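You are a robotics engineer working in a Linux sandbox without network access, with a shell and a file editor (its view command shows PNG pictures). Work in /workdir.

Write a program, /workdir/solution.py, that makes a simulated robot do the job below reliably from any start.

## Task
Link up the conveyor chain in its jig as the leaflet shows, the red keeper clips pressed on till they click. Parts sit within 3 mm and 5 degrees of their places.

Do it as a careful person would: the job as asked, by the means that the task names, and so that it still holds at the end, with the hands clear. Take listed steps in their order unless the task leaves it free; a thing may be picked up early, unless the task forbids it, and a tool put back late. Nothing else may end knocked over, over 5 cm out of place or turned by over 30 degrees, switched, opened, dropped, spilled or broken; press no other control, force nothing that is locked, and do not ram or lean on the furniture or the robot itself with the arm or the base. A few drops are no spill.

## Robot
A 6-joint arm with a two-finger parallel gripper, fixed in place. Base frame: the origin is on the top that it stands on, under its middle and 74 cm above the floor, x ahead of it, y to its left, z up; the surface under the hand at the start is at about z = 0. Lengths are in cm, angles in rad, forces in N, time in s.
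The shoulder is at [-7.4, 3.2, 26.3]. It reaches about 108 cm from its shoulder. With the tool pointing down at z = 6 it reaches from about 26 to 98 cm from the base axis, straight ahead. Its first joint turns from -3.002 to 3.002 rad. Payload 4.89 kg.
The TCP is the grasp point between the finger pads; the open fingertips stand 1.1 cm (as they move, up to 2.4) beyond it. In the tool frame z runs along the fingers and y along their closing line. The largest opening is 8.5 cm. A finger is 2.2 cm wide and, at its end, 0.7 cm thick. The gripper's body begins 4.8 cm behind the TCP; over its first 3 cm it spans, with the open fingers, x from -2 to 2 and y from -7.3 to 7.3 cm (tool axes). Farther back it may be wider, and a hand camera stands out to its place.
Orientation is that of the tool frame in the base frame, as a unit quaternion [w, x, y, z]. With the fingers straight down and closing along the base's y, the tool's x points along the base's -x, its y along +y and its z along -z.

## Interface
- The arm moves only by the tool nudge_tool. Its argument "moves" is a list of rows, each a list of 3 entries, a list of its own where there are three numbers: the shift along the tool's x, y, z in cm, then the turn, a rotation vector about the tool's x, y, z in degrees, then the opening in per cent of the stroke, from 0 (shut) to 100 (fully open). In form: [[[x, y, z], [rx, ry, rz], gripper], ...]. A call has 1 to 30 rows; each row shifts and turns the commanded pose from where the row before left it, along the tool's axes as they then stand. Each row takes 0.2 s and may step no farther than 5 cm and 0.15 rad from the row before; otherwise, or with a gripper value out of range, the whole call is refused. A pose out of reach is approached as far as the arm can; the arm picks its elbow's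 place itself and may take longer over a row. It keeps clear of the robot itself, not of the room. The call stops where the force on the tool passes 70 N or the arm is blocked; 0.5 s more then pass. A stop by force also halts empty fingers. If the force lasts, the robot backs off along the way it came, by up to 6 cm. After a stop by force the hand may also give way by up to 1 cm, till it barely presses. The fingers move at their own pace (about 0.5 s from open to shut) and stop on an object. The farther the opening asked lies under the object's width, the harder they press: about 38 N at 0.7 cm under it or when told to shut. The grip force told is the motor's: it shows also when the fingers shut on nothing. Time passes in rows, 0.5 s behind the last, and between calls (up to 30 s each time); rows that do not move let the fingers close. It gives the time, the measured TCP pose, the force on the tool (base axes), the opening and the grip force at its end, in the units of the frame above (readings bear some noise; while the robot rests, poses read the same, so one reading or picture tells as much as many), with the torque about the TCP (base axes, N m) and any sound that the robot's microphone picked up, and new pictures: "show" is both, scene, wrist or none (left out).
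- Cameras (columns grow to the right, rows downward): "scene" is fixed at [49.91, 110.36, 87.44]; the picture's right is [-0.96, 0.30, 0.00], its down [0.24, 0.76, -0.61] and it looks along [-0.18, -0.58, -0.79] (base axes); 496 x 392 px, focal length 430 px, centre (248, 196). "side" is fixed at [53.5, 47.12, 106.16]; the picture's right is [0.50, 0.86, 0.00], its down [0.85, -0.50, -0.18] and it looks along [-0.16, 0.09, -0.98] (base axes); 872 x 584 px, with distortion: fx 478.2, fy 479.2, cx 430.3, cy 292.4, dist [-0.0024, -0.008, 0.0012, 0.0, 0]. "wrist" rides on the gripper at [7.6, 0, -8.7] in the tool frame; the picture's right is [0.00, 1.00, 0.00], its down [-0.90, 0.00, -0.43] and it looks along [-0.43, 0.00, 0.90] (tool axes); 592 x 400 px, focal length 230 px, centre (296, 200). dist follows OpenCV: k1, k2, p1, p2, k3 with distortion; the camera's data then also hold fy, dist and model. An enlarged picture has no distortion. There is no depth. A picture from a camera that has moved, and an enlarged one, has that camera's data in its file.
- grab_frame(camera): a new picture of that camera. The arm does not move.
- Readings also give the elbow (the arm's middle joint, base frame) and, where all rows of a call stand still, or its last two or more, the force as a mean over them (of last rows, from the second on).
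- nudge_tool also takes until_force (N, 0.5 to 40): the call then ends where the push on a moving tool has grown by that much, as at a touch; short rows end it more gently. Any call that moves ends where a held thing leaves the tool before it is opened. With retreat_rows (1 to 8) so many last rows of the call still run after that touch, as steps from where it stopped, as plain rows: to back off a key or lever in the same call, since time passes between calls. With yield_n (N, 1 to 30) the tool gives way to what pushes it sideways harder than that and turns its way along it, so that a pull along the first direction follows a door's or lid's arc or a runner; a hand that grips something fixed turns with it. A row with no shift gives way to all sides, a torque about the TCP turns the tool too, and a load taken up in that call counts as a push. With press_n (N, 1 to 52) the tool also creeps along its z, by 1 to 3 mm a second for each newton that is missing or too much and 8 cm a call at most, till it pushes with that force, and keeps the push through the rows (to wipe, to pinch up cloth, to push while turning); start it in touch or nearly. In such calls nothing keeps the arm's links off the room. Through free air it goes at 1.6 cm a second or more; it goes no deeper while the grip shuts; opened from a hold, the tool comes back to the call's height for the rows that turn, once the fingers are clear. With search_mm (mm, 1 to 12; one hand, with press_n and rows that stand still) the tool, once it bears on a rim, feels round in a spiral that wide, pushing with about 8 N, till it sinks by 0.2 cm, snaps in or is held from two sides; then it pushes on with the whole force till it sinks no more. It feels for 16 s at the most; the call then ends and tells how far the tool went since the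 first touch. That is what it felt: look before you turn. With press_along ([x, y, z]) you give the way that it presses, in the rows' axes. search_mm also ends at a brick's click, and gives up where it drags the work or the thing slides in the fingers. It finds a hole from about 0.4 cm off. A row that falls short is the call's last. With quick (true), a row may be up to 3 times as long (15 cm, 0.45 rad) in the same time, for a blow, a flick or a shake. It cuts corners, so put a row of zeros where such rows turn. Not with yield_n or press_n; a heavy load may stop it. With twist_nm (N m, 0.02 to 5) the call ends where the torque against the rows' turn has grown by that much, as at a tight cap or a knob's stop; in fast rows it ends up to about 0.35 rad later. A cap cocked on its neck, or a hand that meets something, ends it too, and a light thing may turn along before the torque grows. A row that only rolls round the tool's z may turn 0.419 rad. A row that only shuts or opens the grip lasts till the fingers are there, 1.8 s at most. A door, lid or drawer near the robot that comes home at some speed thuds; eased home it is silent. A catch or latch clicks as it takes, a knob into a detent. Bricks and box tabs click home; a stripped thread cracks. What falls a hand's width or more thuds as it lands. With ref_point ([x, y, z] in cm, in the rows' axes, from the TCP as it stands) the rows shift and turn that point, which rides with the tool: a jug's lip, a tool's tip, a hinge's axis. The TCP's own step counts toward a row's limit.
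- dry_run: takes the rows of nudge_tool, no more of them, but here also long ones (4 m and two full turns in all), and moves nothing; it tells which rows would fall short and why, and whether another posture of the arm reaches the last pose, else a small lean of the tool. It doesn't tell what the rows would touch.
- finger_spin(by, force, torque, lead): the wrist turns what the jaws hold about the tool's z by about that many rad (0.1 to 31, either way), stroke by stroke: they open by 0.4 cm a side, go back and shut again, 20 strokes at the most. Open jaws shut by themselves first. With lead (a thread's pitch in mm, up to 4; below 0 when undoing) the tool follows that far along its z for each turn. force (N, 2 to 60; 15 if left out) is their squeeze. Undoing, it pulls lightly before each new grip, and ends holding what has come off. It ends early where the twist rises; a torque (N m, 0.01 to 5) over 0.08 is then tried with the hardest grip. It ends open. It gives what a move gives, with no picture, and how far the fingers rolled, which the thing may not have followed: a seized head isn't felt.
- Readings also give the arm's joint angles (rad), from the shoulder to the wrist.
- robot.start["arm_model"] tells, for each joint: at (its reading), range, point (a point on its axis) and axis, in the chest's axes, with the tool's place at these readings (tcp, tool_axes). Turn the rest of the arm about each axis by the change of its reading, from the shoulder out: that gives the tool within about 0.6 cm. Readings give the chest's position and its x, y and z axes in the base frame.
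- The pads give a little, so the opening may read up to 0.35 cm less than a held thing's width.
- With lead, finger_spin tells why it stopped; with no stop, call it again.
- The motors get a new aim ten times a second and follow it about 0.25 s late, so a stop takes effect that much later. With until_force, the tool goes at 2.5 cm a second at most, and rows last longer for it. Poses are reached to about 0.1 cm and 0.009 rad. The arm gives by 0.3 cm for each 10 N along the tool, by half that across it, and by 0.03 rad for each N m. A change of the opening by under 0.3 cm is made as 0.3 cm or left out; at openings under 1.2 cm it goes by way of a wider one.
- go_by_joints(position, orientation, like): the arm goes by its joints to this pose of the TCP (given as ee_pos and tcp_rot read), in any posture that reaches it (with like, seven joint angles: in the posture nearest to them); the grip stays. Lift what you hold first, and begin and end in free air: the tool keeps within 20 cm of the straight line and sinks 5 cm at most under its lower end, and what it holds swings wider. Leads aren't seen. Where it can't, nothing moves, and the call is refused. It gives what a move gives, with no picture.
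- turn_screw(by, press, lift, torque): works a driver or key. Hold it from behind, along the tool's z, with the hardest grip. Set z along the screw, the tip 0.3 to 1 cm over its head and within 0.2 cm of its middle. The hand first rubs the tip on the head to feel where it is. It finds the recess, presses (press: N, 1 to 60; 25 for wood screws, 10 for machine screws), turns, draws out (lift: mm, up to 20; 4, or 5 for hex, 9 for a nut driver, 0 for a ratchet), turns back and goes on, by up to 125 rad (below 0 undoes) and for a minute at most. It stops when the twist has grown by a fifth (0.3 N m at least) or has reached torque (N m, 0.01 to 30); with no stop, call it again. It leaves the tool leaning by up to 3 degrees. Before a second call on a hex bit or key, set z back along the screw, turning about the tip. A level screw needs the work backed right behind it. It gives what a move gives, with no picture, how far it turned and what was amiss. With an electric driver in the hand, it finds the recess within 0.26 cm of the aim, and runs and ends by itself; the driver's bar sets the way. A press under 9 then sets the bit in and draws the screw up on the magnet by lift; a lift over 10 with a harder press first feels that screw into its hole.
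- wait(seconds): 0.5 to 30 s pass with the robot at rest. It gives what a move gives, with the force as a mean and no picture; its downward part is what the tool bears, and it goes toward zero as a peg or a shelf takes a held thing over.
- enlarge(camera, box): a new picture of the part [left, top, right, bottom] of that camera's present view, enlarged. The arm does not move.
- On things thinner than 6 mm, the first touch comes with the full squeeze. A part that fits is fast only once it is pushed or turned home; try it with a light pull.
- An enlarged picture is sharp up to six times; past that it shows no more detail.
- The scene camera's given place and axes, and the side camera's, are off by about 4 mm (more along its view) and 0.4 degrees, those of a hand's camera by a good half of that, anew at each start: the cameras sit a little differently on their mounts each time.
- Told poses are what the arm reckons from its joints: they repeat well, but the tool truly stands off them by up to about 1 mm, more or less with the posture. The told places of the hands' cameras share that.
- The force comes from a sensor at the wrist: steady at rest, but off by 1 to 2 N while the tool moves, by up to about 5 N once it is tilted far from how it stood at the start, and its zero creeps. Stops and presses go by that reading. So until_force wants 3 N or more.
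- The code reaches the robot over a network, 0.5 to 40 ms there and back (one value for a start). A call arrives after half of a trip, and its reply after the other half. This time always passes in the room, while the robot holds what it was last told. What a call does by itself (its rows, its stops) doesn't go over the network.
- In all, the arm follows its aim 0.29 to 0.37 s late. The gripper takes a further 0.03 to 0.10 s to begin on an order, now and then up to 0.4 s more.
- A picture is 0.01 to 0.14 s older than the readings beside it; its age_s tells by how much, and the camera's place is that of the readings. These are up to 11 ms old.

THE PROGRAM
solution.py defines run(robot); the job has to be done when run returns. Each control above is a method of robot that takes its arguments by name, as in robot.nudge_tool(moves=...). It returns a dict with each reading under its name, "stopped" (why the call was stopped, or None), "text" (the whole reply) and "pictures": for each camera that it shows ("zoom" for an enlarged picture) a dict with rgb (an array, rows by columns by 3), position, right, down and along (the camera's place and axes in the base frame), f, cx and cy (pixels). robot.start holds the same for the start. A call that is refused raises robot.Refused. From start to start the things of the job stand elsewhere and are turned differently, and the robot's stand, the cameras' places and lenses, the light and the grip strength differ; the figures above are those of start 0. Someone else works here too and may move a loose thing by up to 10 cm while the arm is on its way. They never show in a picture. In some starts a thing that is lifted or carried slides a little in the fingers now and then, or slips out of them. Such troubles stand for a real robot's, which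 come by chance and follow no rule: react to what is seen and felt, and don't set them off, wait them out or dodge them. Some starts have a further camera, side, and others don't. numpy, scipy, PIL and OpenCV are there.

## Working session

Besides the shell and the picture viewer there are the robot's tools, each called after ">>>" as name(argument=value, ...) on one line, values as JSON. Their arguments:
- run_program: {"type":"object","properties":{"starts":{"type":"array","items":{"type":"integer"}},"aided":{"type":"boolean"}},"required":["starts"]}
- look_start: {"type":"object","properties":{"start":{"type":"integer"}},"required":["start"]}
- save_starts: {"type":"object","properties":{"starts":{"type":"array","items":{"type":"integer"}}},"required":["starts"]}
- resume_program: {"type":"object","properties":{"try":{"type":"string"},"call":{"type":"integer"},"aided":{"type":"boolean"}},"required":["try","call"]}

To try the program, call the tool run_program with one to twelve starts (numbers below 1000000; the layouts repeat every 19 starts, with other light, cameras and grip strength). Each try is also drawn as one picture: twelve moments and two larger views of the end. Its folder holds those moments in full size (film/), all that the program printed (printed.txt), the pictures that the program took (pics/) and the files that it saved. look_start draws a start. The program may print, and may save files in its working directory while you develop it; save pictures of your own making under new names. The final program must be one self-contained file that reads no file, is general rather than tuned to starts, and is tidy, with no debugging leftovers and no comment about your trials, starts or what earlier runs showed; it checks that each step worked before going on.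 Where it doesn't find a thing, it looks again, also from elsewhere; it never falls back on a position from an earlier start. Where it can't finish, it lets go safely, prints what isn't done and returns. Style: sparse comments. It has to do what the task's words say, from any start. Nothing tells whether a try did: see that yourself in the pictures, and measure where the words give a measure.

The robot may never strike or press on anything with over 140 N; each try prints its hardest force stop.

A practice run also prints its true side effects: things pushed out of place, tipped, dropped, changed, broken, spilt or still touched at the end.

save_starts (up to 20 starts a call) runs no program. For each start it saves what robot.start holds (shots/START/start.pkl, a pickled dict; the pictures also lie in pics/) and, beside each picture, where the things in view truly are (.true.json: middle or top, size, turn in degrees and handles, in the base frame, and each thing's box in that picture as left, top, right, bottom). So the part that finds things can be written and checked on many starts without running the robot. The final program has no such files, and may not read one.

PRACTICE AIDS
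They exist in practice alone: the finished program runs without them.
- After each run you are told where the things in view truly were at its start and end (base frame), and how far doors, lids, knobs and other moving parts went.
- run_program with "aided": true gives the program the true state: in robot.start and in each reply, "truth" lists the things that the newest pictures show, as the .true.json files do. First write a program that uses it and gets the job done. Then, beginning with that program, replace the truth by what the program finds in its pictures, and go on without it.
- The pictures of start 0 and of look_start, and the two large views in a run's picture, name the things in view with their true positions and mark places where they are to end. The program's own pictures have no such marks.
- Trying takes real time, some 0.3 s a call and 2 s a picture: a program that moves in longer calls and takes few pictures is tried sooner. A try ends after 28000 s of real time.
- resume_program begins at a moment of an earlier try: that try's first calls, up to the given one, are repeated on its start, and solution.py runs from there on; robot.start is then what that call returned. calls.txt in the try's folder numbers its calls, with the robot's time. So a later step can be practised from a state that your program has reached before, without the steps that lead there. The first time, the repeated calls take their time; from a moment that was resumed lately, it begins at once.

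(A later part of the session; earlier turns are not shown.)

```bash
cd /workdir; ps aux | grep python | head; ls; wc -l src/*; cat tmp/o2.txt | tail -60
```

```text
agent     4709  0.0  0.0   4320  2632 ?        S    13:03   0:00 grep python
build.py
dev.py
exp1.py
exp2.py
exp3.py
fake.py
fit2.py
fitgeom.py
lib0.py
log.txt
mont.py
old
pics
runs
shots
show.sh
solution.py
src
start0
t1.py
t10.py
t11.py
t12.py
t13.py
t14.py
t15.py
t16.py
t17.py
t18.py
t19.py
t2.py
t20.py
t21.py
t22.py
t23.py
t24.py
t25.py
t26.py
t27.py
t28.py
t29.py
t3.py
t30.py
t4.py
t5.py
t6.py
t7.py
t8.py
t9.py
tmp
util.py
  207 src/a_geom.py
  176 src/b_parts.py
  207 src/c_pic.py
  150 src/d_find.py
  116 src/e_stray.py
  207 src/f_arm.py
  148 src/g_bench.py
  612 src/h_job.py
   30 src/z_debug.py
 1853 total
31:38 vee carrier tilt 180 [68.7, -21.1, 1.2]
        search [('vee carrier', np.float64(16.6))] [ 68.687 -21.153   1.236] jig [13.644 -8.644  1.286] tilt 0.67
   vee carrier err 0.11 stray False w 4.80 cost 0.1 open 6.4 lean 0 askew 0 slide [0. 0. 0.] -> lean 0 tilt 0 drop 0.0 | 11s 0s
31:47 keeper clip tilt 90 [56.0, -15.3, 2.1]
        search [('narrow side plate', np.float64(5.9)), ('keeper clip', np.float64(14.7))] [ 55.966 -15.202   2.325] jig [ 0.937 -2.664  2.376] tilt 88.62
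        search [('narrow side plate', np.float64(5.9))] [ 45.019 -11.901   2.31 ] jig [-10.002   0.662   2.361] tilt 82.68
   keeper clip err 0.25 stray True w 6.84 cost 4.5 open 8.4 lean 44 askew 45 slide [0. 0. 0.] -> lean 45 tilt 0 drop 0.5 | 22s 1s
33:45 vee carrier tilt 16 [62.1, -30.8, 1.8]
        search [('vee carrier', np.float64(12.1))] [ 62.081 -30.694   2.01 ] jig [10.701 -5.3    1.966] tilt 16.32
   vee carrier err 0.24 stray True w 4.80 cost 2.0 open 6.4 lean 16 askew 0 slide [0. 0. 0.] -> lean 0 tilt 0 drop 0.0 | 13s 1s
33:51 narrow side plate tilt 15 [51.2, -12.0, 3.6]
        search [('vee carrier', 0.0), ('narrow side plate', np.float64(18.6))] [ 51.079 -11.922   3.498] jig [-10.348   0.207   3.454] tilt 13.79
        search [('vee carrier', 0.0)]
   narrow side plate err 0.18 stray True w 7.36 cost 3.4 open 8.1 lean 14 askew 0 slide [0. 0. 0.] -> lean 0 tilt 0 drop 0.8 | 28s 0s
33:57 keeper clip tilt 0 [54.6, -23.2, 0.5]
        search [('vee carrier', np.float64(11.7)), ('narrow side plate', 0.0), ('keeper clip', np.float64(16.7))] [ 54.506 -23.093   0.633] jig [-0.03  -5.275  0.59 ] tilt 2.84
        search [('vee carrier', np.float64(11.7)), ('narrow side plate', 0.0)] [ 62.298 -30.779   1.982] jig [10.915 -5.206  1.938] tilt 15.49
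        search [('narrow side plate', 0.0)]
   keeper clip err 0.12 stray False w 1.77 cost 4.0 open 2.8 lean 0 askew 0 slide [0. 0. 0.] -> lean 0 tilt 0 drop 0.0 | 50s 3s
35:26 wide pin link tilt 85 [54.2, -28.7, 3.8]
        search [('wide pin link', np.float64(20.6))] [ 54.1   -28.737   3.668] jig [0.782 1.225 3.78 ] tilt 84.59
   wide pin link err 0.17 stray True w 5.86 cost 4.0 open 7.5 lean 40 askew 45 slide [0. 0. 0.] -> lean 45 tilt 0 drop 0.0 | 24s 1s
35:32 roller link tilt 92 [47.9, -24.9, 2.4]
        search [('wide pin link', np.float64(8.2)), ('roller link', np.float64(26.4))] [ 47.793 -24.93    2.185] jig [ 7.084 -2.59   2.297] tilt 87.47
        search [('wide pin link', np.float64(8.2))] [ 54.133 -28.716   3.653] jig [0.749 1.204 3.765] tilt 84.6
   roller link err 0.24 stray True w 7.92 cost 4.1 open 8.6 lean 43 askew 45 slide [0. 0. 0.] -> lean 45 tilt 0 drop 0.4 | 64s 1s
35:38 vee carrier tilt 90 [65.3, -25.5, 3.6]
        search [('wide pin link', 0.0), ('roller link', 0.0), ('vee carrier', np.float64(10.4))] [ 65.275 -25.567   3.567] jig [-10.397  -1.93    3.68 ] tilt 87.26
        search [('wide pin link', 0.0), ('roller link', 0.0)]
   vee carrier err 0.08 stray True w 3.99 cost 4.8 open 5.6 lean 42 askew 45 slide [0. 0. 0.] -> lean 45 tilt 0 drop 0.0 | 90s 1s
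36:27 roller link tilt 180 [20.0, 43.8, 1.2]
        search [('roller link', np.float64(31.6))] [19.992 43.701  1.201] jig [-11.202  -7.415   1.198] tilt 0.61
   roller link err 0.10 stray False w 2.29 cost 0.1 open 3.9 lean 0 askew 0 slide [0. 0. 0.] -> lean 0 tilt 0 drop 0.0 | 14s 0s
36:33 narrow side plate tilt 0 [8.2, 52.8, 1.4]
        search [('roller link', 0.0), ('narrow side plate', np.float64(17.2))] [ 8.224 52.76   1.692] jig [-2.125  4.339  1.689] tilt 6.04
        search [('roller link', np.float64(6.7))] [19.81  43.523  1.665] jig [-11.38   -7.233   1.662] tilt 11.74
   narrow side plate err 0.30 stray True w 2.29 cost 2.0 open 3.0 lean 6 askew 0 slide [0. 0. 0.] -> lean 0 tilt 0 drop 0.1 | 36s 0s
36:39 vee carrier tilt 90 [14.7, 66.1, 3.6]
        search [('roller link', 0.0), ('vee carrier', np.float64(9.0)), ('narrow side plate', np.float64(6.0))] [14.62  66.357  3.762] jig [11.462 -2.077  3.759] tilt 85.2
        search [('roller link', 0.0), ('narrow side plate', np.float64(6.0))] [ 8.235 52.727  1.483] jig [-2.158  4.329  1.48 ] tilt 0.88
        search [('roller link', 0.0)]
   vee carrier err 0.31 stray True w 3.99 cost 4.9 open 5.6 lean 41 askew 45 slide [0. 0. 0.] -> lean 29 tilt 16 drop 1.1 | 71s 1s
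40:43 vee carrier tilt 158 [60.2, -4.0, 1.9]
        search [('vee carrier', np.float64(17.0))] [60.268 -4.002  1.854] jig [5.209 8.553 1.881] tilt 22.65
   vee carrier err 0.08 stray True w 4.80 cost 2.0 open 6.4 lean 23 askew 0 slide [0. 0. 0.] -> lean 0 tilt 0 drop 0.0 | 14s 1s
40:49 narrow side plate tilt 90 [43.1, -10.4, 2.3]
        search [('vee carrier', 0.0), ('wide side plate', np.float64(8.5)), ('narrow side plate', np.float64(10.6))] [ 43.183 -10.401   1.992] jig [-11.862   2.115   2.018] tilt 89.2
        search [('vee carrier', 0.0), ('wide side plate', np.float64(4.5))] [45.363 -1.801  2.686] jig [-9.701 10.719  2.712] tilt 64.57
   narrow side plate err 0.32 stray True w 7.36 cost 6.3 open 8.1 lean 16 askew 105 slide [0. 0. 0.] -> lean 54 tilt 21 drop -0.0 | 37s 3s
40:55 keeper clip tilt 180 [66.1, -19.6, 0.5]
        search [('vee carrier', 0.0), ('wide side plate', 0.0), ('narrow side plate', 0.0), ('keeper clip', np.float64(15.7))] [ 66.08  -19.685   0.411] jig [11.057 -7.117  0.437] tilt 2.27
        search [('vee carrier', 0.0), ('wide side plate', 0.0), ('narrow side plate', 0.0)]
   keeper clip err 0.13 stray False w 1.77 cost 0.0 open 3.4 lean 0 askew 0 slide [0. 0. 0.] -> lean 0 tilt 0 drop 0.0 | 64s 0s
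46:53 keeper clip tilt 22 [53.3, -8.9, 4.3]
        search [('keeper clip', np.float64(15.0))] [53.248 -8.888  4.193] jig [-11.063   3.86    4.294] tilt 18.86
   keeper clip err 0.12 stray True w 1.77 cost 2.3 open 3.4 lean 19 askew 0 slide [0. 0. 0.] -> lean 0 tilt 0 drop 0.0 | 9s 0s
```

```bash
cd /workdir; cat build.py; cat src/a_geom.py src/b_parts.py
```

```text
import glob,sys,re
final='final' in sys.argv
out=''
for f in sorted(glob.glob('/workdir/src/[a-z]_*.py')):
    if final and 'z_debug' in f: continue
    s=open(f).read()
    if final: s=''.join(l for l in s.splitlines(True) if '#DBG' not in l)
    out+=s
for f in sys.argv[1:]:
    if f.endswith('.py'): out+='\n'+open(f).read()
compile(out,'solution.py','exec')
open('/workdir/solution.py','w').write(out)
print(out.count('\n'),'lines')
"""Links up the carrier chain in its jig, in the leaflet's order.

Lengths are in cm, angles in rad, forces in N. A pose is a 4 x 4 matrix.
The frames of the jig and of every part have x along the chain, y toward the
carriers and z up, with the origin on the chain's line, on the underside.
"""
from collections import Counter, namedtuple
from copy import copy
from functools import lru_cache
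from itertools import chain, islice, product

import cv2
import numpy as np
from scipy import ndimage, sparse
from scipy.spatial import ConvexHull
from scipy.spatial.transform import Rotation

PITCH = 5.08
HALF = PITCH / 2
STUD = (1.2, 2.7)
JIG_TOP = 1.2
POCKET_FLOOR = 0.8
UP = np.array([0.0, 0.0, 1.0])


# ---------------------------------------------------------------- poses

def pose(x=0.0, y=0.0, z=0.0, yaw=0.0):
    T = np.eye(4)
    T[:2, :2] = [[np.cos(yaw), -np.sin(yaw)], [np.sin(yaw), np.cos(yaw)]]
    T[:3, 3] = x, y, z
    return T


def turned(rotvec, shift=(0, 0, 0)):
    T = np.eye(4)
    T[:3, :3] = Rotation.from_rotvec(rotvec).as_matrix()
    T[:3, 3] = shift
    return T


def turning(a, b):
    """The shortest turn from one direction to another."""
    return turned(Rotation.align_vectors([b], [a])[0].as_rotvec())


def inv(T):
    return np.linalg.inv(T)


def apply(T, points):
    return np.asarray(points, float) @ T[:3, :3].T + T[:3, 3]


def rotvec_of(T):
    return Rotation.from_matrix(T[:3, :3]).as_rotvec()


def yaw_of(T):
    return np.arctan2(T[1, 0] - T[0, 1], T[0, 0] + T[1, 1])


def tilt_of(T):
    return np.arccos(np.clip(T[2, 2], -1, 1))


def wrap(angle, period=2 * np.pi):
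    return (angle + period / 2) % period - period / 2


def norm(v):
    return np.linalg.norm(v, axis=-1)


def raised(T, dz):
    return pose(z=dz) @ T


# ---------------------------------------------------------------- shapes

def hull_of(circles, n=48):
    a = (np.arange(n) + 0.5) * 2 * np.pi / n
    unit = np.stack([np.cos(a), np.sin(a)], 1) / np.cos(np.pi / n) ** 0.5
    points = np.vstack([unit * r + (x, y) for x, y, r in circles])
    return points[ConvexHull(points).vertices]


def box(x0, x1, y0, y1):
    return np.array([(x0, y0), (x1, y0), (x1, y1), (x0, y1)], float)


def prism(polygon, z0, z1):
    """A convex solid as the rows (normal, offset) of its faces."""
    polygon = np.asarray(polygon, float)
    polygon = polygon[::2] if len(polygon) > 30 else polygon
    side = ConvexHull(polygon).equations
    return np.vstack([np.insert(side, 2, 0.0, 1), [0, 0, 1, -z1], [0, 0, -1, z0]])


def hidden(points, eye, solids, skin=0.03):
    """Which points have a solid between them and the eye."""
    out = np.zeros(len(points), bool)
    for faces in solids:
        height = faces[:, :3] @ points.T + faces[:, 3:] + skin
        above = (faces[:, :3] @ eye + faces[:, 3] + skin)[:, None]
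        some = np.flatnonzero(~out & (height[above[:, 0] > 0] <= 0).all(0))
        height = height[:, some]
        t = height / (height - above + 1e-12)
        out[some] = np.where(height > 0, t, 0).max(0) < np.where(above > 0, t, 1).min(0)
    return out


def gaps(points, solids):
    """A lower bound on each point's distance from the solids."""
    out = np.full(points.shape[:-1], np.inf)
    for faces in solids:
        out = np.minimum(out, (points @ faces[:, :3].T + faces[:, 3]).max(-1))
    return out


def moved(solids, T):
    return [faces @ inv(T) for faces in solids]


class Shape:
    """The edges of a thing, and the solids that may hide them."""

    def __init__(self, step=0.12):
        self.step = step
        self.points, self.tangents, self.probes = np.zeros((3, 0, 3))
        self.solids, self.rounds, self.boxes = [], [], []
        self.corners = np.zeros((0, 3))

    def edge(self, path, closed=True, seen_at=None):
        path = np.asarray(path, float)
        if closed:
            path = np.vstack([path, path[:1]])
        run = np.r_[0, np.cumsum(norm(np.diff(path, axis=0)))]
        n = max(2, int(round(run[-1] / self.step)))
        s = (np.arange(n) + 0.5) * run[-1] / n
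        i = np.searchsorted(run, s) - 1
        tangents = (path[i + 1] - path[i]) / (run[i + 1] - run[i])[:, None]
        points = path[i] + tangents * (s - run[i])[:, None]
        probes = points.copy()
        if seen_at is not None:
            probes[:, 2] = seen_at
        self.points = np.vstack([self.points, points])
        self.tangents = np.vstack([self.tangents, tangents])
        self.probes = np.vstack([self.probes, probes])

    def loop(self, polygon, z, seen_at=None):
        self.edge(np.c_[polygon, np.full(len(polygon), z)], seen_at=seen_at)

    def solid(self, polygon, z0, z1):
        self.solids.append(prism(polygon, z0, z1))
        self.boxes.append([(*polygon.min(0), z0), (*polygon.max(0), z1)])
        for z in z0, z1:
            self.corners = np.vstack([self.corners, np.c_[polygon, np.full(len(polygon), z)]])

    def slab(self, polygon, z0, z1):
        self.solid(polygon, z0, z1)
        self.loop(polygon, z0)
        self.loop(polygon, z1)

    def hole(self, x, y, bore, mouth, height):
        for z, inward in (height, -0.12), (0.0, 0.12):
            self.loop(hull_of([(x, y, mouth)]), z)
            self.loop(hull_of([(x, y, bore)]), z + inward, seen_at=z)

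    def cylinder(self, x, y, r, z0, z1):
        self.solid(hull_of([(x, y, r)], 24), z0, z1)
        self.rounds.append((x, y, r, z0, z1))

    def pin(self, x, y, r, z0, z1, chamfer):
        self.cylinder(x, y, r, z0, z1 - chamfer)
        self.loop(hull_of([(x, y, r)]), z1 - chamfer)
        self.loop(hull_of([(x, y, r - chamfer)]), z1)

    def add(self, other, T):
        self.points = np.vstack([self.points, apply(T, other.points)])
        self.probes = np.vstack([self.probes, apply(T, other.probes)])
        self.tangents = np.vstack([self.tangents, other.tangents @ T[:3, :3].T])
        self.corners = np.vstack([self.corners, apply(T, other.corners)])
        self.solids += moved(other.solids, T)
        for x, y, r, z0, z1 in other.rounds:
            self.rounds.append((*apply(T, (x, y, 0))[:2], r, z0 + T[2, 3], z1 + T[2, 3]))

    @property
    def middle(self):
        return (self.corners.min(0) + self.corners.max(0)) / 2

    def view(self, eye, blockers=()):
        """Edge points and their tangents as seen from the eye, all in the shape's frame."""
        points, tangents, probes = [self.points], [self.tangents], [self.probes]
        for x, y, r, z0, z1 in self.rounds:
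            d = eye[:2] - (x, y)
            if norm(d) > 2 * r:
                zs = np.arange(z0 + self.step, z1 - self.step / 2, self.step)
                for side in -1, 1:
                    a = np.arctan2(d[1], d[0]) + side * np.arccos(r / norm(d))
                    line = np.c_[np.tile((x + r * np.cos(a), y + r * np.sin(a)), (len(zs), 1)), zs]
                    points.append(line)
                    probes.append(line)
                    tangents.append(np.tile(UP, (len(zs), 1)))
        points, tangents, probes = map(np.vstack, (points, tangents, probes))
        seen = ~hidden(probes, eye, list(self.solids) + list(blockers))
        return points[seen], tangents[seen]


def plate_outline(wide, r=1.145):
    ears = [(x * 1.6, 2.9, 0.695) for x in (-1, 1)] if wide else []
    return hull_of([(-HALF, 0, r), (HALF, 0, r)] + ears)


def pin_link(wide):
    shape = Shape()
    shape.slab(plate_outline(wide), 0, 0.4)
    for x in -1, 1:
        shape.pin(x * HALF, 0, 0.395, 0.4, 4.22, 0.12)
        if wide:
            shape.pin(x * STUD[0], STUD[1], 0.3, 0.4, 3.32, 0.12)
    return shape


def side_plate(wide):
    shape = Shape()
    shape.slab(plate_outline(wide), 0, 0.4)
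    for x in -1, 1:
        shape.hole(x * HALF, 0, 0.427, 0.49, 0.4)
        if wide:
            shape.hole(x * STUD[0], STUD[1], 0.335, 0.4, 0.4)
    return shape


def roller_link():
    shape = Shape()
    shape.slab(plate_outline(False), 0, 0.4)
    shape.slab(plate_outline(False), 2.0, 2.4)
    for x in -HALF, HALF:
        shape.hole(x, 0, 0.438, 0.516, 2.4)
        shape.cylinder(x, 0, 1.43, 0.46, 1.94)
        for z in 0.46, 1.94:
            shape.loop(hull_of([(x, 0, 1.43)]), z)
    return shape


def vee_carrier():
    shape = Shape()
    outline = np.array([(-2.4, 1.7), (2.4, 1.7), (2.4, 5.69), (2, 5.69), (0, 3.7),
                        (-2, 5.69), (-2.4, 5.69)])
    shape.loop(outline, 0)
    shape.loop(outline, 2.3)
    shape.solid(box(-2.4, 2.4, 1.7, 3.7), 0, 2.3)
    for x in -1, 1:
        shape.solid(np.array([(0, 3.6), (2.4, 3.6), (2.4, 5.69), (2, 5.69), (0, 3.7)]) * (x, 1), 0, 2.3)
        shape.hole(x * STUD[0], STUD[1], 0.326, 0.434, 2.3)
    for x, y in outline:
        shape.edge([(x, y, 0), (x, y, 2.3)], closed=False)
    return shape


def keeper_clip():
    shape = Shape()
    shape.slab(plate_outline(False, 0.885), 0, 0.9)
    for x in -HALF, HALF:
        shape.hole(x, 0, 0.413, 0.515, 0.9)
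    return shape


JIG_OUTLINE = box(-20.51, 20.51, -3.21, 6.84)
RACK_OUTLINE = box(-15, 15, 10.5, 17)
RACK_SLOTS = (-10.5, 0, 10.5)
RAIL_EDGE = 1.36


def jig_shape():
    shape = Shape(0.2)
    shape.solid(JIG_OUTLINE, 0, JIG_TOP)
    shape.loop(JIG_OUTLINE, JIG_TOP)
    for x, far in (-2 * PITCH, 3.667), (0, 1.217), (2 * PITCH, 3.667):
        shape.loop(box(x - 3.764, x + 3.764, -1.217, far), JIG_TOP)
    for x in -1, 1:
        shape.pin(x * 3.5 * PITCH, 0, 0.395, JIG_TOP, 2.6, 0.1)
        shape.loop(hull_of([(x * 19.2, 5.52, 0.45)]), 1.32)
    return shape


JIG = jig_shape()


def leaflet_shape():
    """The leaning board; the origin is the middle of its lower edge."""
    shape = Shape(0.5)
    face = turned([np.radians(60), 0, 0], (0, 0.1, 0.5))
    shape.edge(apply(face, np.c_[box(-21, 21, 0, 30), np.zeros(4)]))
    for x in -10.1, 0, 10.1:
        shape.edge(apply(face, [(x, 0.75, 0), (x, 27, 0)]), closed=False)
    for v in 13.9, 27:
        shape.edge(apply(face, [(-20.2, v, 0), (20.2, v, 0)]), closed=False)
    shape.corners = np.array([(x, y, z) for x in (-21, 21) for y, z in
                              ((0, 0), (0, 0.5), (15.1, 26.6), (15.8, 26.6), (19.4, 0))])
    return shape


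def hull_solid(points):
    return np.unique(np.round(ConvexHull(points).equations, 4), axis=0)


LEAFLET = leaflet_shape()
LEAFLET_SOLID = hull_solid(LEAFLET.corners)
STAND_SOLIDS = [prism(box(-12.5, 15.3, -21.3, 13.4), 6, 10.2), prism(hull_of([(6, 0, 9.5)], 12), 0, 6),
                prism(hull_of([(6, 0, 7.8)], 12), 10, 33), prism(hull_of([(-9, -16, 4.5)], 8), 10, 90)]
WALL = prism(box(-200, 200, 45, 90), -10, 200)


def rack_shape():
    shape = Shape(0.2)
    shape.slab(RACK_OUTLINE, 0, 0.3)
    for x in RACK_SLOTS:
        for side in -1, 1:
            shape.slab(box(x + side * 0.6, x + side * RAIL_EDGE, 10.75, 16.8), 0.3, 1.2)
    return shape


RACK = rack_shape()

# A grip: the hand's place and turn on the part, the width between the pads, the height of the
# fingertips over the underside, and its cost. Parts are only fitted in grips that cost under 1.
Grip = namedtuple("Grip", "x y yaw width height cost")
# face: y and z of a plain spot on top of the part.
# symmetric: the same after half a turn; reversible: the same upside down.
Kind = namedtuple("Kind", "name shape colour face symmetric reversible grips")
ACROSS, LENGTHWISE = 0.0, np.pi / 2


def pin_grips():
    by_one_pin = [Grip(x, 0, a, 0.8, 0.9, 2.0) for x in (-HALF, HALF)
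                  for a in np.radians(np.arange(0, 180, 15))]
    return [Grip(0, 0, LENGTHWISE, 5.87, 0.9, 0)] + by_one_pin


def shifted_grips(y, width, height, reach):
    return [Grip(x, y, ACROSS, width, height, 0.5 * abs(x)) for x in np.linspace(-reach, reach, 5)]


WIDE_LINK = Kind("wide pin link", pin_link(True), "steel", (0, 0.4), False, False, pin_grips())
NARROW_LINK = Kind("narrow pin link", pin_link(False), "steel", (0, 0.4), True, False, pin_grips())
ROLLER = Kind("roller link", roller_link(), "black", (0, 2.4), True, True,
              shifted_grips(0, 2.29, 0.2, 0.3) + [Grip(0, 0, LENGTHWISE, 7.94, 0.5, 3.0)]
              + [Grip(x, 0, a, 2.86, 0.3, 2.0) for x in (-HALF, HALF)
                 for a in np.radians([-45, -30, -15, 0, 15, 30, 45])])
CARRIER = Kind("vee carrier", vee_carrier(), "yellow", (2.7, 2.3), False, True,
               [Grip(0, y, LENGTHWISE, 4.8, 0.5, abs(y - 3.5)) for y in (3.5, 3.0, 4.2)]
               + [Grip(x, 3.7, ACROSS, 4.0, 0.5, 2.0) for x in (-1.8, 1.8)])
WIDE_PLATE = Kind("wide side plate", side_plate(True), "steel", (0, 0.4), False, True,
                  shifted_grips(1.225, 4.74, 0.05, 0.5) + [Grip(0, 0, LENGTHWISE, 7.37, 0.05, 3.0)])
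NARROW_PLATE = Kind("narrow side plate", side_plate(False), "steel", (0, 0.4), True, True,
                    shifted_grips(0, 2.29, 0.05, 1.0) + [Grip(0, 0, LENGTHWISE, 7.37, 0.05, 3.0)])
CLIP = Kind("keeper clip", keeper_clip(), "red", (0, 0.9), True, True,
            shifted_grips(0, 1.77, 0.2, 0.8) + [Grip(0, 0, LENGTHWISE, 6.85, 0.15, 3.0)]
            + [Grip(x, 0, ACROSS, 1.77, z, 1.5 + z) for x in (-2.4, -1.6, 0, 1.6, 2.4) for z in (0.2, 0.45)])
PLATES = [WIDE_PLATE, NARROW_PLATE]
KINDS = [WIDE_LINK, NARROW_LINK, ROLLER, CARRIER, *PLATES, CLIP]

# The leaflet's steps 2 to 6: part, place along the chain in pitches, height of its underside,
# and the height of the pins or the rim that it has to pass.
Step = namedtuple("Step", "kind pitches seat entry")
STEPS = (
    [Step(NARROW_LINK if n == 0 else WIDE_LINK, n, POCKET_FLOOR, JIG_TOP) for n in (0, -2, 2)]
    + [Step(ROLLER, n, 1.2, 5.02) for n in (-1, 1, -3, 3)]
    + [Step(CARRIER, n, 1.2, 4.12) for n in (-2, 2)]
    + [Step(NARROW_PLATE if n == 0 else WIDE_PLATE, n, 3.6, 5.02) for n in (0, -2, 2)]
    + [Step(CLIP, n, 4.0, 5.02) for n in (0, -2, 2)])


class Part:
    """detail: how well it was seen. A stray lies neither flat on the top nor on its rails."""

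    def __init__(self, kind, T, detail=0.0, stray=False):
        self.kind, self.T, self.detail, self.stray = kind, T, detail, stray
        self.centre = apply(T, kind.shape.middle)
        self.solids = moved(kind.shape.solids, T)
        self.foot = apply(T, kind.shape.corners)[:, 2].min()
```

```bash
cd /workdir; cat src/c_pic.py src/d_find.py src/e_stray.py
```

```text
# ---------------------------------------------------------------- pictures

class Picture:
    def __init__(self, data, correction=None, blockers=()):
        self.rgb = np.asarray(data["rgb"], np.float32)
        self.told = np.eye(4)
        u, _, vt = np.linalg.svd(np.array([data["right"], data["down"], data["along"]], float).T)
        self.told[:3, :3] = u @ vt
        self.told[:3, 3] = data["position"]
        self.T = self.told if correction is None else self.told @ correction
        self.f = np.array([data["f"], data.get("fy") or data["f"]], float)
        self.centre = np.array([data["cx"], data["cy"]], float) - 0.5
        self.dist = np.array(data["dist"], float) if data.get("dist") is not None else None
        self.size = np.array(self.rgb.shape[1::-1])
        self.blockers = list(blockers)
        self.fields = {}
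        self.wanted = 1.0

    @property
    def eye(self):
        return self.T[:3, 3]

    def within(self, frame):
        """The same picture, placed in another frame."""
        other = copy(self)
        other.T, other.blockers = inv(frame) @ self.T, moved(self.blockers, inv(frame))
        return other

    def pixels(self, local):
        q = local[..., :2] / np.maximum(local[..., 2:], 1e-3)
        if self.dist is not None:
            r2 = np.minimum((q * q).sum(-1, keepdims=True), 2.0)
            q = q * (1 + self.dist[0] * r2 + self.dist[1] * r2 ** 2)
        return q * self.f + self.centre

    def project(self, points):
        return self.pixels(apply(inv(self.T), points))

    def inside(self, uv, margin=2):
        return ((uv >= margin) & (uv <= self.size - 1 - margin)).all(-1)

    def scale(self, point):
        """Pixels to the cm at a point."""
        return self.f[0] / max(apply(inv(self.T), point)[2], 1.0)

    def behind(self, solids):
        """The same picture, with more things that hide what lies behind them."""
        other = copy(self)
        other.blockers = self.blockers + solids
        return other

    def tensor(self, sigma):
        """Colour gradient products (xx, xy, yy), in units of the grain."""
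        sigma = round(float(np.clip(sigma, 0.7, 8)), 1)
        if sigma not in self.fields:
            smooth = cv2.GaussianBlur(np.log(self.rgb + 25), (0, 0), sigma)
            gx = cv2.Sobel(smooth, cv2.CV_32F, 1, 0, scale=0.125)
            gy = cv2.Sobel(smooth, cv2.CV_32F, 0, 1, scale=0.125)
            J = np.dstack([(gx * gx).sum(2), (gx * gy).sum(2), (gy * gy).sum(2)])
            grain = np.percentile((J[..., 0] + J[..., 2])[::3, ::3], 40)
            self.fields[sigma] = self.wanted * J / (grain + (0.008 / sigma) ** 2)
        return self.fields[sigma]

    def edges_of(self, shape, T):
        back = inv(T)
        points, tangents = shape.view(apply(back, self.eye), moved(self.blockers, back))
        uv = self.project(apply(T, points))
        along = self.project(apply(T, points + 0.01 * tangents)) - uv
        normals = along[:, ::-1] * (1, -1) / (norm(along)[:, None] + 1e-12)
        keep = self.inside(uv) & (norm(along) > 0.003 * self.scale(T[:3, 3]))
        return points[keep], uv[keep], normals[keep]


def sample(image, uv):
    flat = np.asarray(uv, np.float32).reshape(-1, 2)
    flat = np.vstack([flat, np.zeros((-len(flat) % 512 or 512, 2), np.float32)])
    out = cv2.remap(image, flat.reshape(-1, 512, 2), None, cv2.INTER_LINEAR,
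                    borderMode=cv2.BORDER_CONSTANT)
    n = np.size(uv) // 2
    return out.reshape((-1,) + image.shape[2:])[:n].reshape(np.shape(uv)[:-1] + image.shape[2:])


def crossings(picture, uv, normals, reach, sigma):
    """Edges that cross the normals: their offsets and how clear they are (0 to 1)."""
    steps = np.arange(-np.ceil(reach) - 1, np.ceil(reach) + 1.5, 0.5)
    J = sample(picture.tensor(sigma), uv[:, None] + steps[:, None] * normals[:, None])
    nx, ny = normals[:, :1], normals[:, 1:]
    power = J[..., 0] * nx * nx + 2 * J[..., 1] * nx * ny + J[..., 2] * ny * ny
    clear = np.clip(power / (J[..., 0] + J[..., 2] + 1e-6), 0, 1) ** 4 * power / (power + 6)
    g = ndimage.gaussian_filter1d(np.sqrt(np.maximum(power, 0)), 1.0, axis=1)
    a, b, c = g[:, :-2], g[:, 1:-1], g[:, 2:]
    peak = (b > a) & (b >= c)
    offset = steps[1:-1] + 0.25 * np.where(peak, (a - c) / np.minimum(a - 2 * b + c, -1e-9), 0)
    return offset, clear[:, 1:-1] * peak


def match(offset, clear, width):
    """For each normal the likeliest offset of its edge, and a weight."""
    w = clear * np.exp(-0.5 * (offset / width) ** 2)
    total = w.sum(1)
    return (w * offset).sum(1) / (total + 1e-9), total / (total + 0.2)


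def stepped(T, step):
    """T shifted by step[:3] and turned about its origin by step[3:], in base axes."""
    out = turned(step[3:]) @ T
    out[:3, 3] = T[:3, 3] + step[:3]
    return out


def support(picture, shape, T):
    """The share of the shape's visible edges that the picture shows, and their length."""
    _, uv, normals = picture.edges_of(shape, T)
    if len(uv) < 8:
        return 0.0, 0.0
    width = max(0.8, 0.025 * picture.scale(T[:3, 3]))
    offset, clear = crossings(picture, uv, normals, 2.5 * width, fine_sigma(picture, T))
    share = (clear * np.exp(-0.5 * (offset / width) ** 2)).max(1).mean()
    return float(share), len(uv) * shape.step


def fine_sigma(picture, T):
    return np.clip(0.025 * picture.scale(T[:3, 3]), 0.8, 1.5)


def refine(pictures, shape, T, freedom, slack=0.2, camera_freedom=(0,) * 6):
    """Fits the pose to the edges. freedom: how far each of its six values may stray.

    With camera_freedom, the camera's place on its mount is fitted too, in the pictures themselves.
    """
    freedom = np.r_[freedom, camera_freedom].astype(float)
    free = np.flatnonzero(freedom)
    strayed = np.zeros(12)
    for reach in np.r_[np.geomspace(slack, 0.02, 9), 0.02, 0.02]:
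        H = np.diag(1 / freedom[free] ** 2)
        g = -H @ strayed[free]
        for picture in pictures:
            points, uv, normals = picture.edges_of(shape, T)
            if len(uv) < 8:
                continue
            width = max(0.7, reach * picture.scale(apply(T, points.mean(0))))
            offset, weight = match(
                *crossings(picture, uv, normals, 2.5 * width, fine_sigma(picture, T)), width)
            nudged = [inv(picture.T @ turned(d[9:], d[6:9])) @ stepped(T, d[:6])
                      for d in 1e-3 * np.eye(12)[free]]
            A = np.stack([((picture.pixels(apply(N, points)) - uv) * normals).sum(1) for N in nudged], 1) * 1e3
            weight = weight / (3 * width) ** 2
            H += A.T @ (A * weight[:, None])
            g += A.T @ (weight * offset)
        step = np.zeros(12)
        step[free] = np.linalg.solve(H, g)
        strayed += step
        T = stepped(T, step[:6])
        for picture in pictures:
            picture.T = picture.T @ turned(step[9:], step[6:9])
    return T


def direction_field(picture, sigma):
    J = picture.tensor(max(0.8, 0.6 * sigma))
    total = J[..., 0] + J[..., 2] + 8
    field = np.dstack([(J[..., 0] - J[..., 2]) / total, 2 * J[..., 1] / total])
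    return cv2.GaussianBlur(field, (0, 0), max(0.5, 0.5 * sigma))


def scan(picture, shape, poses, shifts, spacing):
    """Edge agreement for each pose (rows) under each shift (columns)."""
    field = direction_field(picture, 0.5 * spacing * picture.scale(poses[0][:3, 3]))
    scores = np.zeros((len(poses), len(shifts)))
    local_shifts = (shifts @ picture.T[:3, :3]).astype(np.float32)
    for i, T in enumerate(poses):
        points, _, normals = picture.edges_of(shape, T)
        if len(points) < 8:
            continue
        some = slice(None, None, max(1, len(points) // 110))
        local = apply(inv(picture.T) @ T, points[some]).astype(np.float32)
        nx, ny = normals[some].T
        got = sample(field, picture.pixels(local + local_shifts[:, None]))
        scores[i] = (got[..., 0] @ (nx * nx - ny * ny) + got[..., 1] @ (2 * nx * ny)) / len(nx)
    return scores


def disc(radius, spacing):
    line = np.arange(-round(radius / spacing), round(radius / spacing) + 1) * spacing
    grid = np.stack(np.meshgrid(line, line, [0.0]), -1).reshape(-1, 3)
    return grid[norm(grid) <= radius + spacing / 2]


def locate(picture, shape, T, radius, swing, freedom, spacing=0.16, tries=3):
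    """The best fit within a radius and a yaw swing of T, and its support."""
    yaws = np.linspace(-swing, swing, 2 * int(np.ceil(swing * 3 / spacing / 1.3)) + 1)
    pivot = pose(*apply(T, shape.middle))
    poses = [pivot @ pose(yaw=a) @ inv(pivot) @ T for a in yaws]
    shifts = disc(radius, spacing)
    scores = scan(picture, shape, poses, shifts, spacing)
    best = (T, 0.0)
    for _ in range(tries):
        i, j = np.unravel_index(scores.argmax(), scores.shape)
        if scores[i, j] <= 0:
            break
        fit = refine([picture], shape, pose(*shifts[j]) @ poses[i], freedom, 0.6 * spacing)
        best = max(best, (fit, support(picture, shape, fit)[0]), key=lambda b: b[1])
        near = np.outer(abs(yaws - yaws[i]) < spacing, norm(shifts - shifts[j]) < 1.5 * spacing)
        scores[near] = 0
    return best


# ---------------------------------------------------------------- finding things

def chroma(rgb):
    """Log ratios red/green and blue/green, and log brightness."""
    log = np.log(np.asarray(rgb, np.float32) + 6)
    return np.stack([log[..., 0] - log[..., 1], log[..., 2] - log[..., 1], log.mean(-1)], -1)


def plan_view(picture, frame, xs, ys, z):
    """The picture laid on a level plane, and where it covers that plane."""
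    grid = np.stack(np.meshgrid(xs, ys, [z]), -1)[:, :, 0]
    uv = picture.project(apply(frame, grid))
    return sample(picture.rgb, uv), picture.inside(uv)


def guess_jig(pictures):
    """Rough poses of the jig, best first: a grey bar on the brown top, beside the blue rack."""
    cell = 0.7
    xs, ys = np.arange(-70, 125, cell), np.arange(-125, 125, cell)
    maps = np.zeros((len(ys), len(xs), 3), np.float32)
    for picture in pictures:
        rgb, seen = plan_view(picture, np.eye(4), xs, ys, 1.0)
        red, blue, _ = np.moveaxis(chroma(rgb), -1, 0)
        warm = red - blue
        maps += np.dstack([abs(warm) < 0.25, (warm < -0.5) & (blue > 0.15), warm > 0.3]) * seen[..., None]
    u = np.stack(np.meshgrid(*[np.arange(-45, 46) * cell] * 2), -1)
    found = []
    for yaw in np.radians(np.arange(0, 360, 5)):
        x, y = np.moveaxis(u @ pose(yaw=yaw)[:2, :2], -1, 0)
        jig = (abs(x) < 20) & (abs(y - 1.8) < 4.6)
        rack = (abs(x) < 15) & (abs(y - 13.75) < 3.2)
        around = (abs(x) < 24) & (y > -7) & (y < 10) & ~((abs(x) < 21) & (abs(y - 1.8) < 5.4))
        grey, blue, brown = (np.maximum(cv2.filter2D(maps[..., i], -1, m / m.sum()), 0)
                             for i, m in enumerate((jig, rack, around)))
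        score = grey * brown * np.sqrt(blue)
        row, column = np.unravel_index(score.argmax(), score.shape)
        found.append((score[row, column], pose(xs[column], ys[row], 0, yaw)))
    found.sort(key=lambda f: -f[0])
    guesses = []
    for score, T in found:
        if score > 0.04 and all(norm(T[:2, 3] - G[:2, 3]) > 8 or abs(wrap(yaw_of(T) - yaw_of(G))) > 0.5
                                for G in guesses):
            guesses.append(T)
    return guesses[:3]


def best_fit(pictures, shape, T, radius, swing, spacing):
    """The level pose near T from the picture that shows most of the shape."""
    fits = [locate(p, shape, T, radius, swing, [2, 2, 0, 0, 0, 0.1], spacing)[0] for p in pictures]
    return max(zip(pictures, fits), key=lambda f: evidence(f[0], shape, f[1]))[1]


def evidence(picture, shape, T):
    share, length = support(picture, shape, T)
    return (share - 0.3) * length


def colours(rgb):
    """Which cells have which colour, judged against the brown of the top."""
    logs = chroma(rgb)
    red, blue, light = np.moveaxis(logs, -1, 0)
    top = (red - blue > 0.2) & (red > 0.02) & (red < 0.4) & (blue > -0.6) & (light > 3.8)
    logs = logs - (np.median(logs[top], 0) if top.mean() > 0.02 else (0.15, -0.24, 4.5))
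    red, blue, shade = np.moveaxis(logs, -1, 0)
    grey = (red - blue < -0.22) & (red - blue > -0.62) & (light > 2)
    return {"red": (red > 0.22) & (blue > -0.2), "yellow": (blue < -0.27) & (red < 0.2),
            "grey": grey, "steel": grey & (shade > -0.3), "black": grey & (shade < 0.05),
            "brown": (abs(red) < 0.1) & (abs(blue) < 0.12)}


def coloured(picture, colour):
    if "colours" not in picture.fields:
        picture.fields["colours"] = colours(cv2.GaussianBlur(picture.rgb, (0, 0), 1))
    return picture.fields["colours"][colour]


def wrong_colour(picture, part):
    """Whether the part's top is in plain view, and not of its colour."""
    points = apply(part.T, [(x, *part.kind.face) for x in (-0.7, 0, 0.7)])
    uv = picture.project(points)
    if not picture.inside(uv).all() or hidden(points, picture.eye, picture.blockers, -0.3).any():
        return False
    column, row = uv.round().astype(int).T
    return not coloured(picture, part.kind.colour)[row, column].any()


def patches(picture, frame, covers, reach):
    """Patches of a part's colour on the top, as (colour, points). covers: what is known to be there."""
    cell = 0.25
    x, y, _ = apply(inv(frame), picture.eye)
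    xs, ys = np.arange(x - reach, x + reach, cell), np.arange(y - reach, y + reach, cell)
    rgb, seen = plan_view(picture, frame, xs, ys, 0.8)
    masks = colours(cv2.GaussianBlur(rgb, (0, 0), 0.6))
    found = []
    for colour in "red", "yellow", "grey":
        rows, columns = np.nonzero(masks[colour] & seen)
        points = apply(frame, np.c_[xs[columns], ys[rows], np.full(len(rows), 0.8)])
        mask = np.zeros(seen.shape, np.uint8)
        mask[rows, columns] = ~hidden(points, picture.eye, picture.blockers + covers[colour], -0.2)
        mask = cv2.morphologyEx(mask, cv2.MORPH_CLOSE, np.ones((2, 2)))
        labels, count = ndimage.label(cv2.morphologyEx(mask, cv2.MORPH_OPEN, np.ones((3, 3))))
        for label in np.flatnonzero(np.bincount(labels.ravel())[1:] * cell ** 2 > 3.5) + 1:
            patch = labels == label
            around = cv2.dilate(patch.astype(np.uint8), np.ones((11, 11))).astype(bool) & ~patch
            if patch.sum() * cell ** 2 < 110 and (colour != "grey" or masks["brown"][around].mean() > 0.2):
                rows, columns = np.nonzero(patch)
                found.append((colour, apply(frame, np.c_[xs[columns], ys[rows], np.full(len(rows), 0.8)])))
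    return found


def identify(picture, kinds, plane, radius):
    """The part that fits best on a plane around its origin, or None, and the evidence for it."""
    best, most = None, 4.5
    scale = picture.scale(plane[:3, 3])
    on_plane = picture.within(plane)
    for kind in kinds:
        T, share = locate(on_plane, kind.shape, pose(*-kind.shape.middle[:2]), radius,
                          np.pi / 2 if kind.symmetric else np.pi, [1, 1, 0, 0, 0, 0.3],
                          np.clip(1.5 / scale, 0.2, 0.35), tries=2)
        # From straight above, a pin looks like a hole.
        weight = evidence(on_plane, kind.shape, T) * (0.75 if kind in PLATES and plane[2, 3] < 0.6 else 1)
        part = Part(kind, plane @ T, scale * share_in_view(on_plane, kind.shape, T) ** 3)
        if share > 0.42 and weight > most and not wrong_colour(picture, part):
            best, most = part, weight
    return best, most


def share_in_view(picture, shape, T):
    points = apply(T, shape.points[::5])
    return (picture.inside(picture.project(points)) & ~hidden(points, picture.eye, picture.blockers)).mean()


def locate_held(picture, shape, G):
    """The part's pose between the pads and its support, from a picture placed in the hand's frame."""
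    tips = np.array([0, 0, G[2, 3] + 1])
    poses = [raised(pose(*tips) @ turned([0, a, 0]) @ pose(*-tips) @ G, dz)
             for a in np.arange(-0.36, 0.37, 0.06) for dz in np.arange(-1.2, 0.5, 0.2)]
    shifts = np.outer(np.arange(-1.2, 1.25, 0.1), (1, 0, 0))
    scores = scan(picture, shape, poses, shifts, 0.16)
    best = refine([picture], shape, G, [0.5, 0.1, 0.2, 0.01, 0.05, 0.04], 0.2)
    most = support(picture, shape, best)[0] + 0.03
    for i in np.argsort(-scores.max(1))[:3]:
        slid = refine([picture], shape, pose(*shifts[scores[i].argmax()]) @ poses[i],
                      [0.5, 0.1, 0.5, 0.01, 0.1, 0.04], 0.12)
        share = support(picture, shape, slid)[0]
        if share > most:
            best, most = slid, share
    return best, support(picture, shape, best)[0]


# ---------------------------------------------------------------- parts that have fallen

def equals(kind, T):
    """The poses in which a part looks the same."""
    pivot = pose(0, 0, kind.shape.middle[2])
    turns = [[0, 0, 0]] + [[0, np.pi, 0]] * kind.reversible + [[0, 0, np.pi]] * kind.symmetric
    turns += [[np.pi, 0, 0]] * (kind.reversible and kind.symmetric)
    return [T @ pivot @ turned(turn) @ inv(pivot) for turn in turns]


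def apart(kind, A, B):
    """How far the part's points lie apart in two poses."""
    points = kind.shape.middle + np.diag([3.0, 2.0, 2.0])
    return min(norm(apply(A, points) - apply(T, points)).max() for T in equals(kind, B))


def distinct(kind, scored, spacing, count):
    """The best of the (score, pose) that differ by the spacing."""
    poses = []
    for _, T in sorted(scored, key=lambda s: -s[0]):
        if len(poses) < count and all(apart(kind, T, other) > spacing for other in poses):
            poses.append(T)
    return poses


def unexplained(picture, things, colour, place):
    """The picture with only those edges that lie by the colour and belong to none of the (shape, pose)."""
    scale = picture.scale(place)
    picture = picture.behind([s for shape, T in things for s in moved(shape.solids, T)])
    known = np.zeros(picture.rgb.shape[:2] + (2,), np.float32)
    for shape, T in things:
        _, uv, normals = picture.edges_of(shape, T)
        column, row = uv.round().astype(int).T
        known[row, column] = normals
    distance, nearest = ndimage.distance_transform_edt(~known.any(2), return_indices=True)
    nx, ny = np.moveaxis(known[tuple(nearest)], -1, 0)
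    xx, xy, yy = np.moveaxis(picture.tensor(1.2), -1, 0)
    explained = (distance < 0.2 * scale) & (xx * nx * nx + 2 * xy * nx * ny + yy * ny * ny > 0.8 * (xx + yy))
    patch = ndimage.binary_opening(coloured(picture, colour if colour in ("red", "yellow") else "grey"))
    near = ndimage.distance_transform_edt(~patch) < 0.25 * scale
    picture.fields = {}
    picture.wanted = (near & ~explained).astype(np.float32)[..., None]
    return picture


@lru_cache(2)
def silhouettes(shape, cell, reach, count=260, spins=48):
    """For all attitudes of the shape before a camera: the poses, and the edge directions cell by cell."""
    z = 1 - (2 * np.arange(count) + 1) / count
    around = np.exp(2.39996j * np.arange(count)) * np.sqrt(1 - z * z)
    spin = np.exp(2j * np.pi * np.arange(spins) / spins)[:, None]
    poses, templates = [], []
    for toward in np.c_[around.real, around.imag, z]:
        R = turning(toward, -UP) @ pose(*-shape.middle)
        points, tangents = shape.view(shape.middle + 23 * toward)
        points, tangents = apply(R, points), tangents @ R[:3, :3].T @ (1, 1j, 0)
        keep = abs(tangents) > 0.3
        places = spin * (points @ (1, 1j, 0) / (1 + points[:, 2] / 23))[keep] / cell
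        rows, columns = np.clip(np.round([places.imag, places.real]).astype(int) + reach, 0, 2 * reach)
        template = np.zeros((spins, 2 * reach + 1, 2 * reach + 1), np.complex64)
        template[np.arange(spins)[:, None], rows, columns] = -(spin * np.exp(1j * np.angle(tangents[keep]))) ** 2
        templates.append(sparse.csr_matrix(template.view(np.float32).reshape(spins, -1)))
        poses += [pose(yaw=a) @ R for a in np.angle(spin[:, 0])]
    return np.array(poses), sparse.vstack(templates).tocsr()


def attitudes(picture, kind, place):
    """Scored poses within 4 cm of the place that one picture favours; their distance stays open."""
    cell, reach, stray = 0.25, 18, 17
    frame = turning(picture.T[:3, 2], place - picture.eye) @ picture.T
    frame[:3, 3] = place
    line = np.arange(-reach - stray, reach + stray + 1) * cell
    grid = apply(frame, np.stack(np.meshgrid(line, line, [0.0]), -1)[:, :, 0])
    field = sample(direction_field(picture, 0.6 * cell * picture.scale(place)), picture.project(grid))
    if norm(field).sum() < 30:
        return []
    windows = np.lib.stride_tricks.sliding_window_view(field, (2 * stray + 1,) * 2, (0, 1))
    poses, templates = silhouettes(kind.shape, cell, reach)
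    x, _, z = -poses[:, 2, :3].T
    some = ((z > -0.1) | (not kind.reversible)) & ((x > -0.1) | (not kind.symmetric))
    poses, templates = poses[some], templates[some]
    scores = templates @ windows.reshape(-1, (2 * stray + 1) ** 2)
    rows, columns = np.array(np.divmod(scores.argmax(1), 2 * stray + 1)) - stray
    scores = scores.max(1) - 0.1 * np.ravel(templates.power(2).sum(1))
    return [(scores[i], frame @ pose(columns[i] * cell, rows[i] * cell) @ poses[i])
            for i in np.argsort(-scores)[:60]]


def joint_support(pictures, shape, T):
    """The share of the shape's visible edges that the pictures show, and their length in all."""
    shares, lengths = np.array([support(picture, shape, T) for picture in pictures]).T
    return shares @ lengths / max(lengths.sum(), 1), lengths.sum()


def find_stray(pictures, kind, place, solids):
    """The evidence for a part of the kind around the place, lying anyhow among the solids, and its pose."""
    shape, rough = kind.shape, []
    for picture in pictures:
        scored = [s for shift in disc(9.5, 6.5) for s in attitudes(picture, kind, place + shift)]
        for T in distinct(kind, scored, 1.0, 20):
            ray = apply(T, shape.middle) - picture.eye
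            shifts = np.outer(np.arange(-5, 3.5, 0.2), ray / norm(ray))
            scores = sum(scan(p, shape, [T], shifts, 0.3)[0] * support(p, shape, T)[1] for p in pictures)
            scores *= gaps(apply(T, shape.points[::6]) + shifts[:, None], solids).min(1) > -0.7
            rough.append((scores.max(), pose(*shifts[scores.argmax()]) @ T))
    best = (0.0, None)
    for T in distinct(kind, rough, 0.7, 12):
        for slack in 0.3, 0.12:
            T = refine(pictures, shape, T, [1, 1, 1, 0.3, 0.3, 0.3], slack)
        share, length = joint_support(pictures, shape, T)
        if share > 0.33 and -0.45 < gaps(apply(T, shape.points[::3]), solids).min() < 0.8:
            best = max(best, ((share - 0.2) * length / len(pictures), min(equals(kind, T), key=tilt_of)),
                       key=lambda b: b[0])
    return best
```

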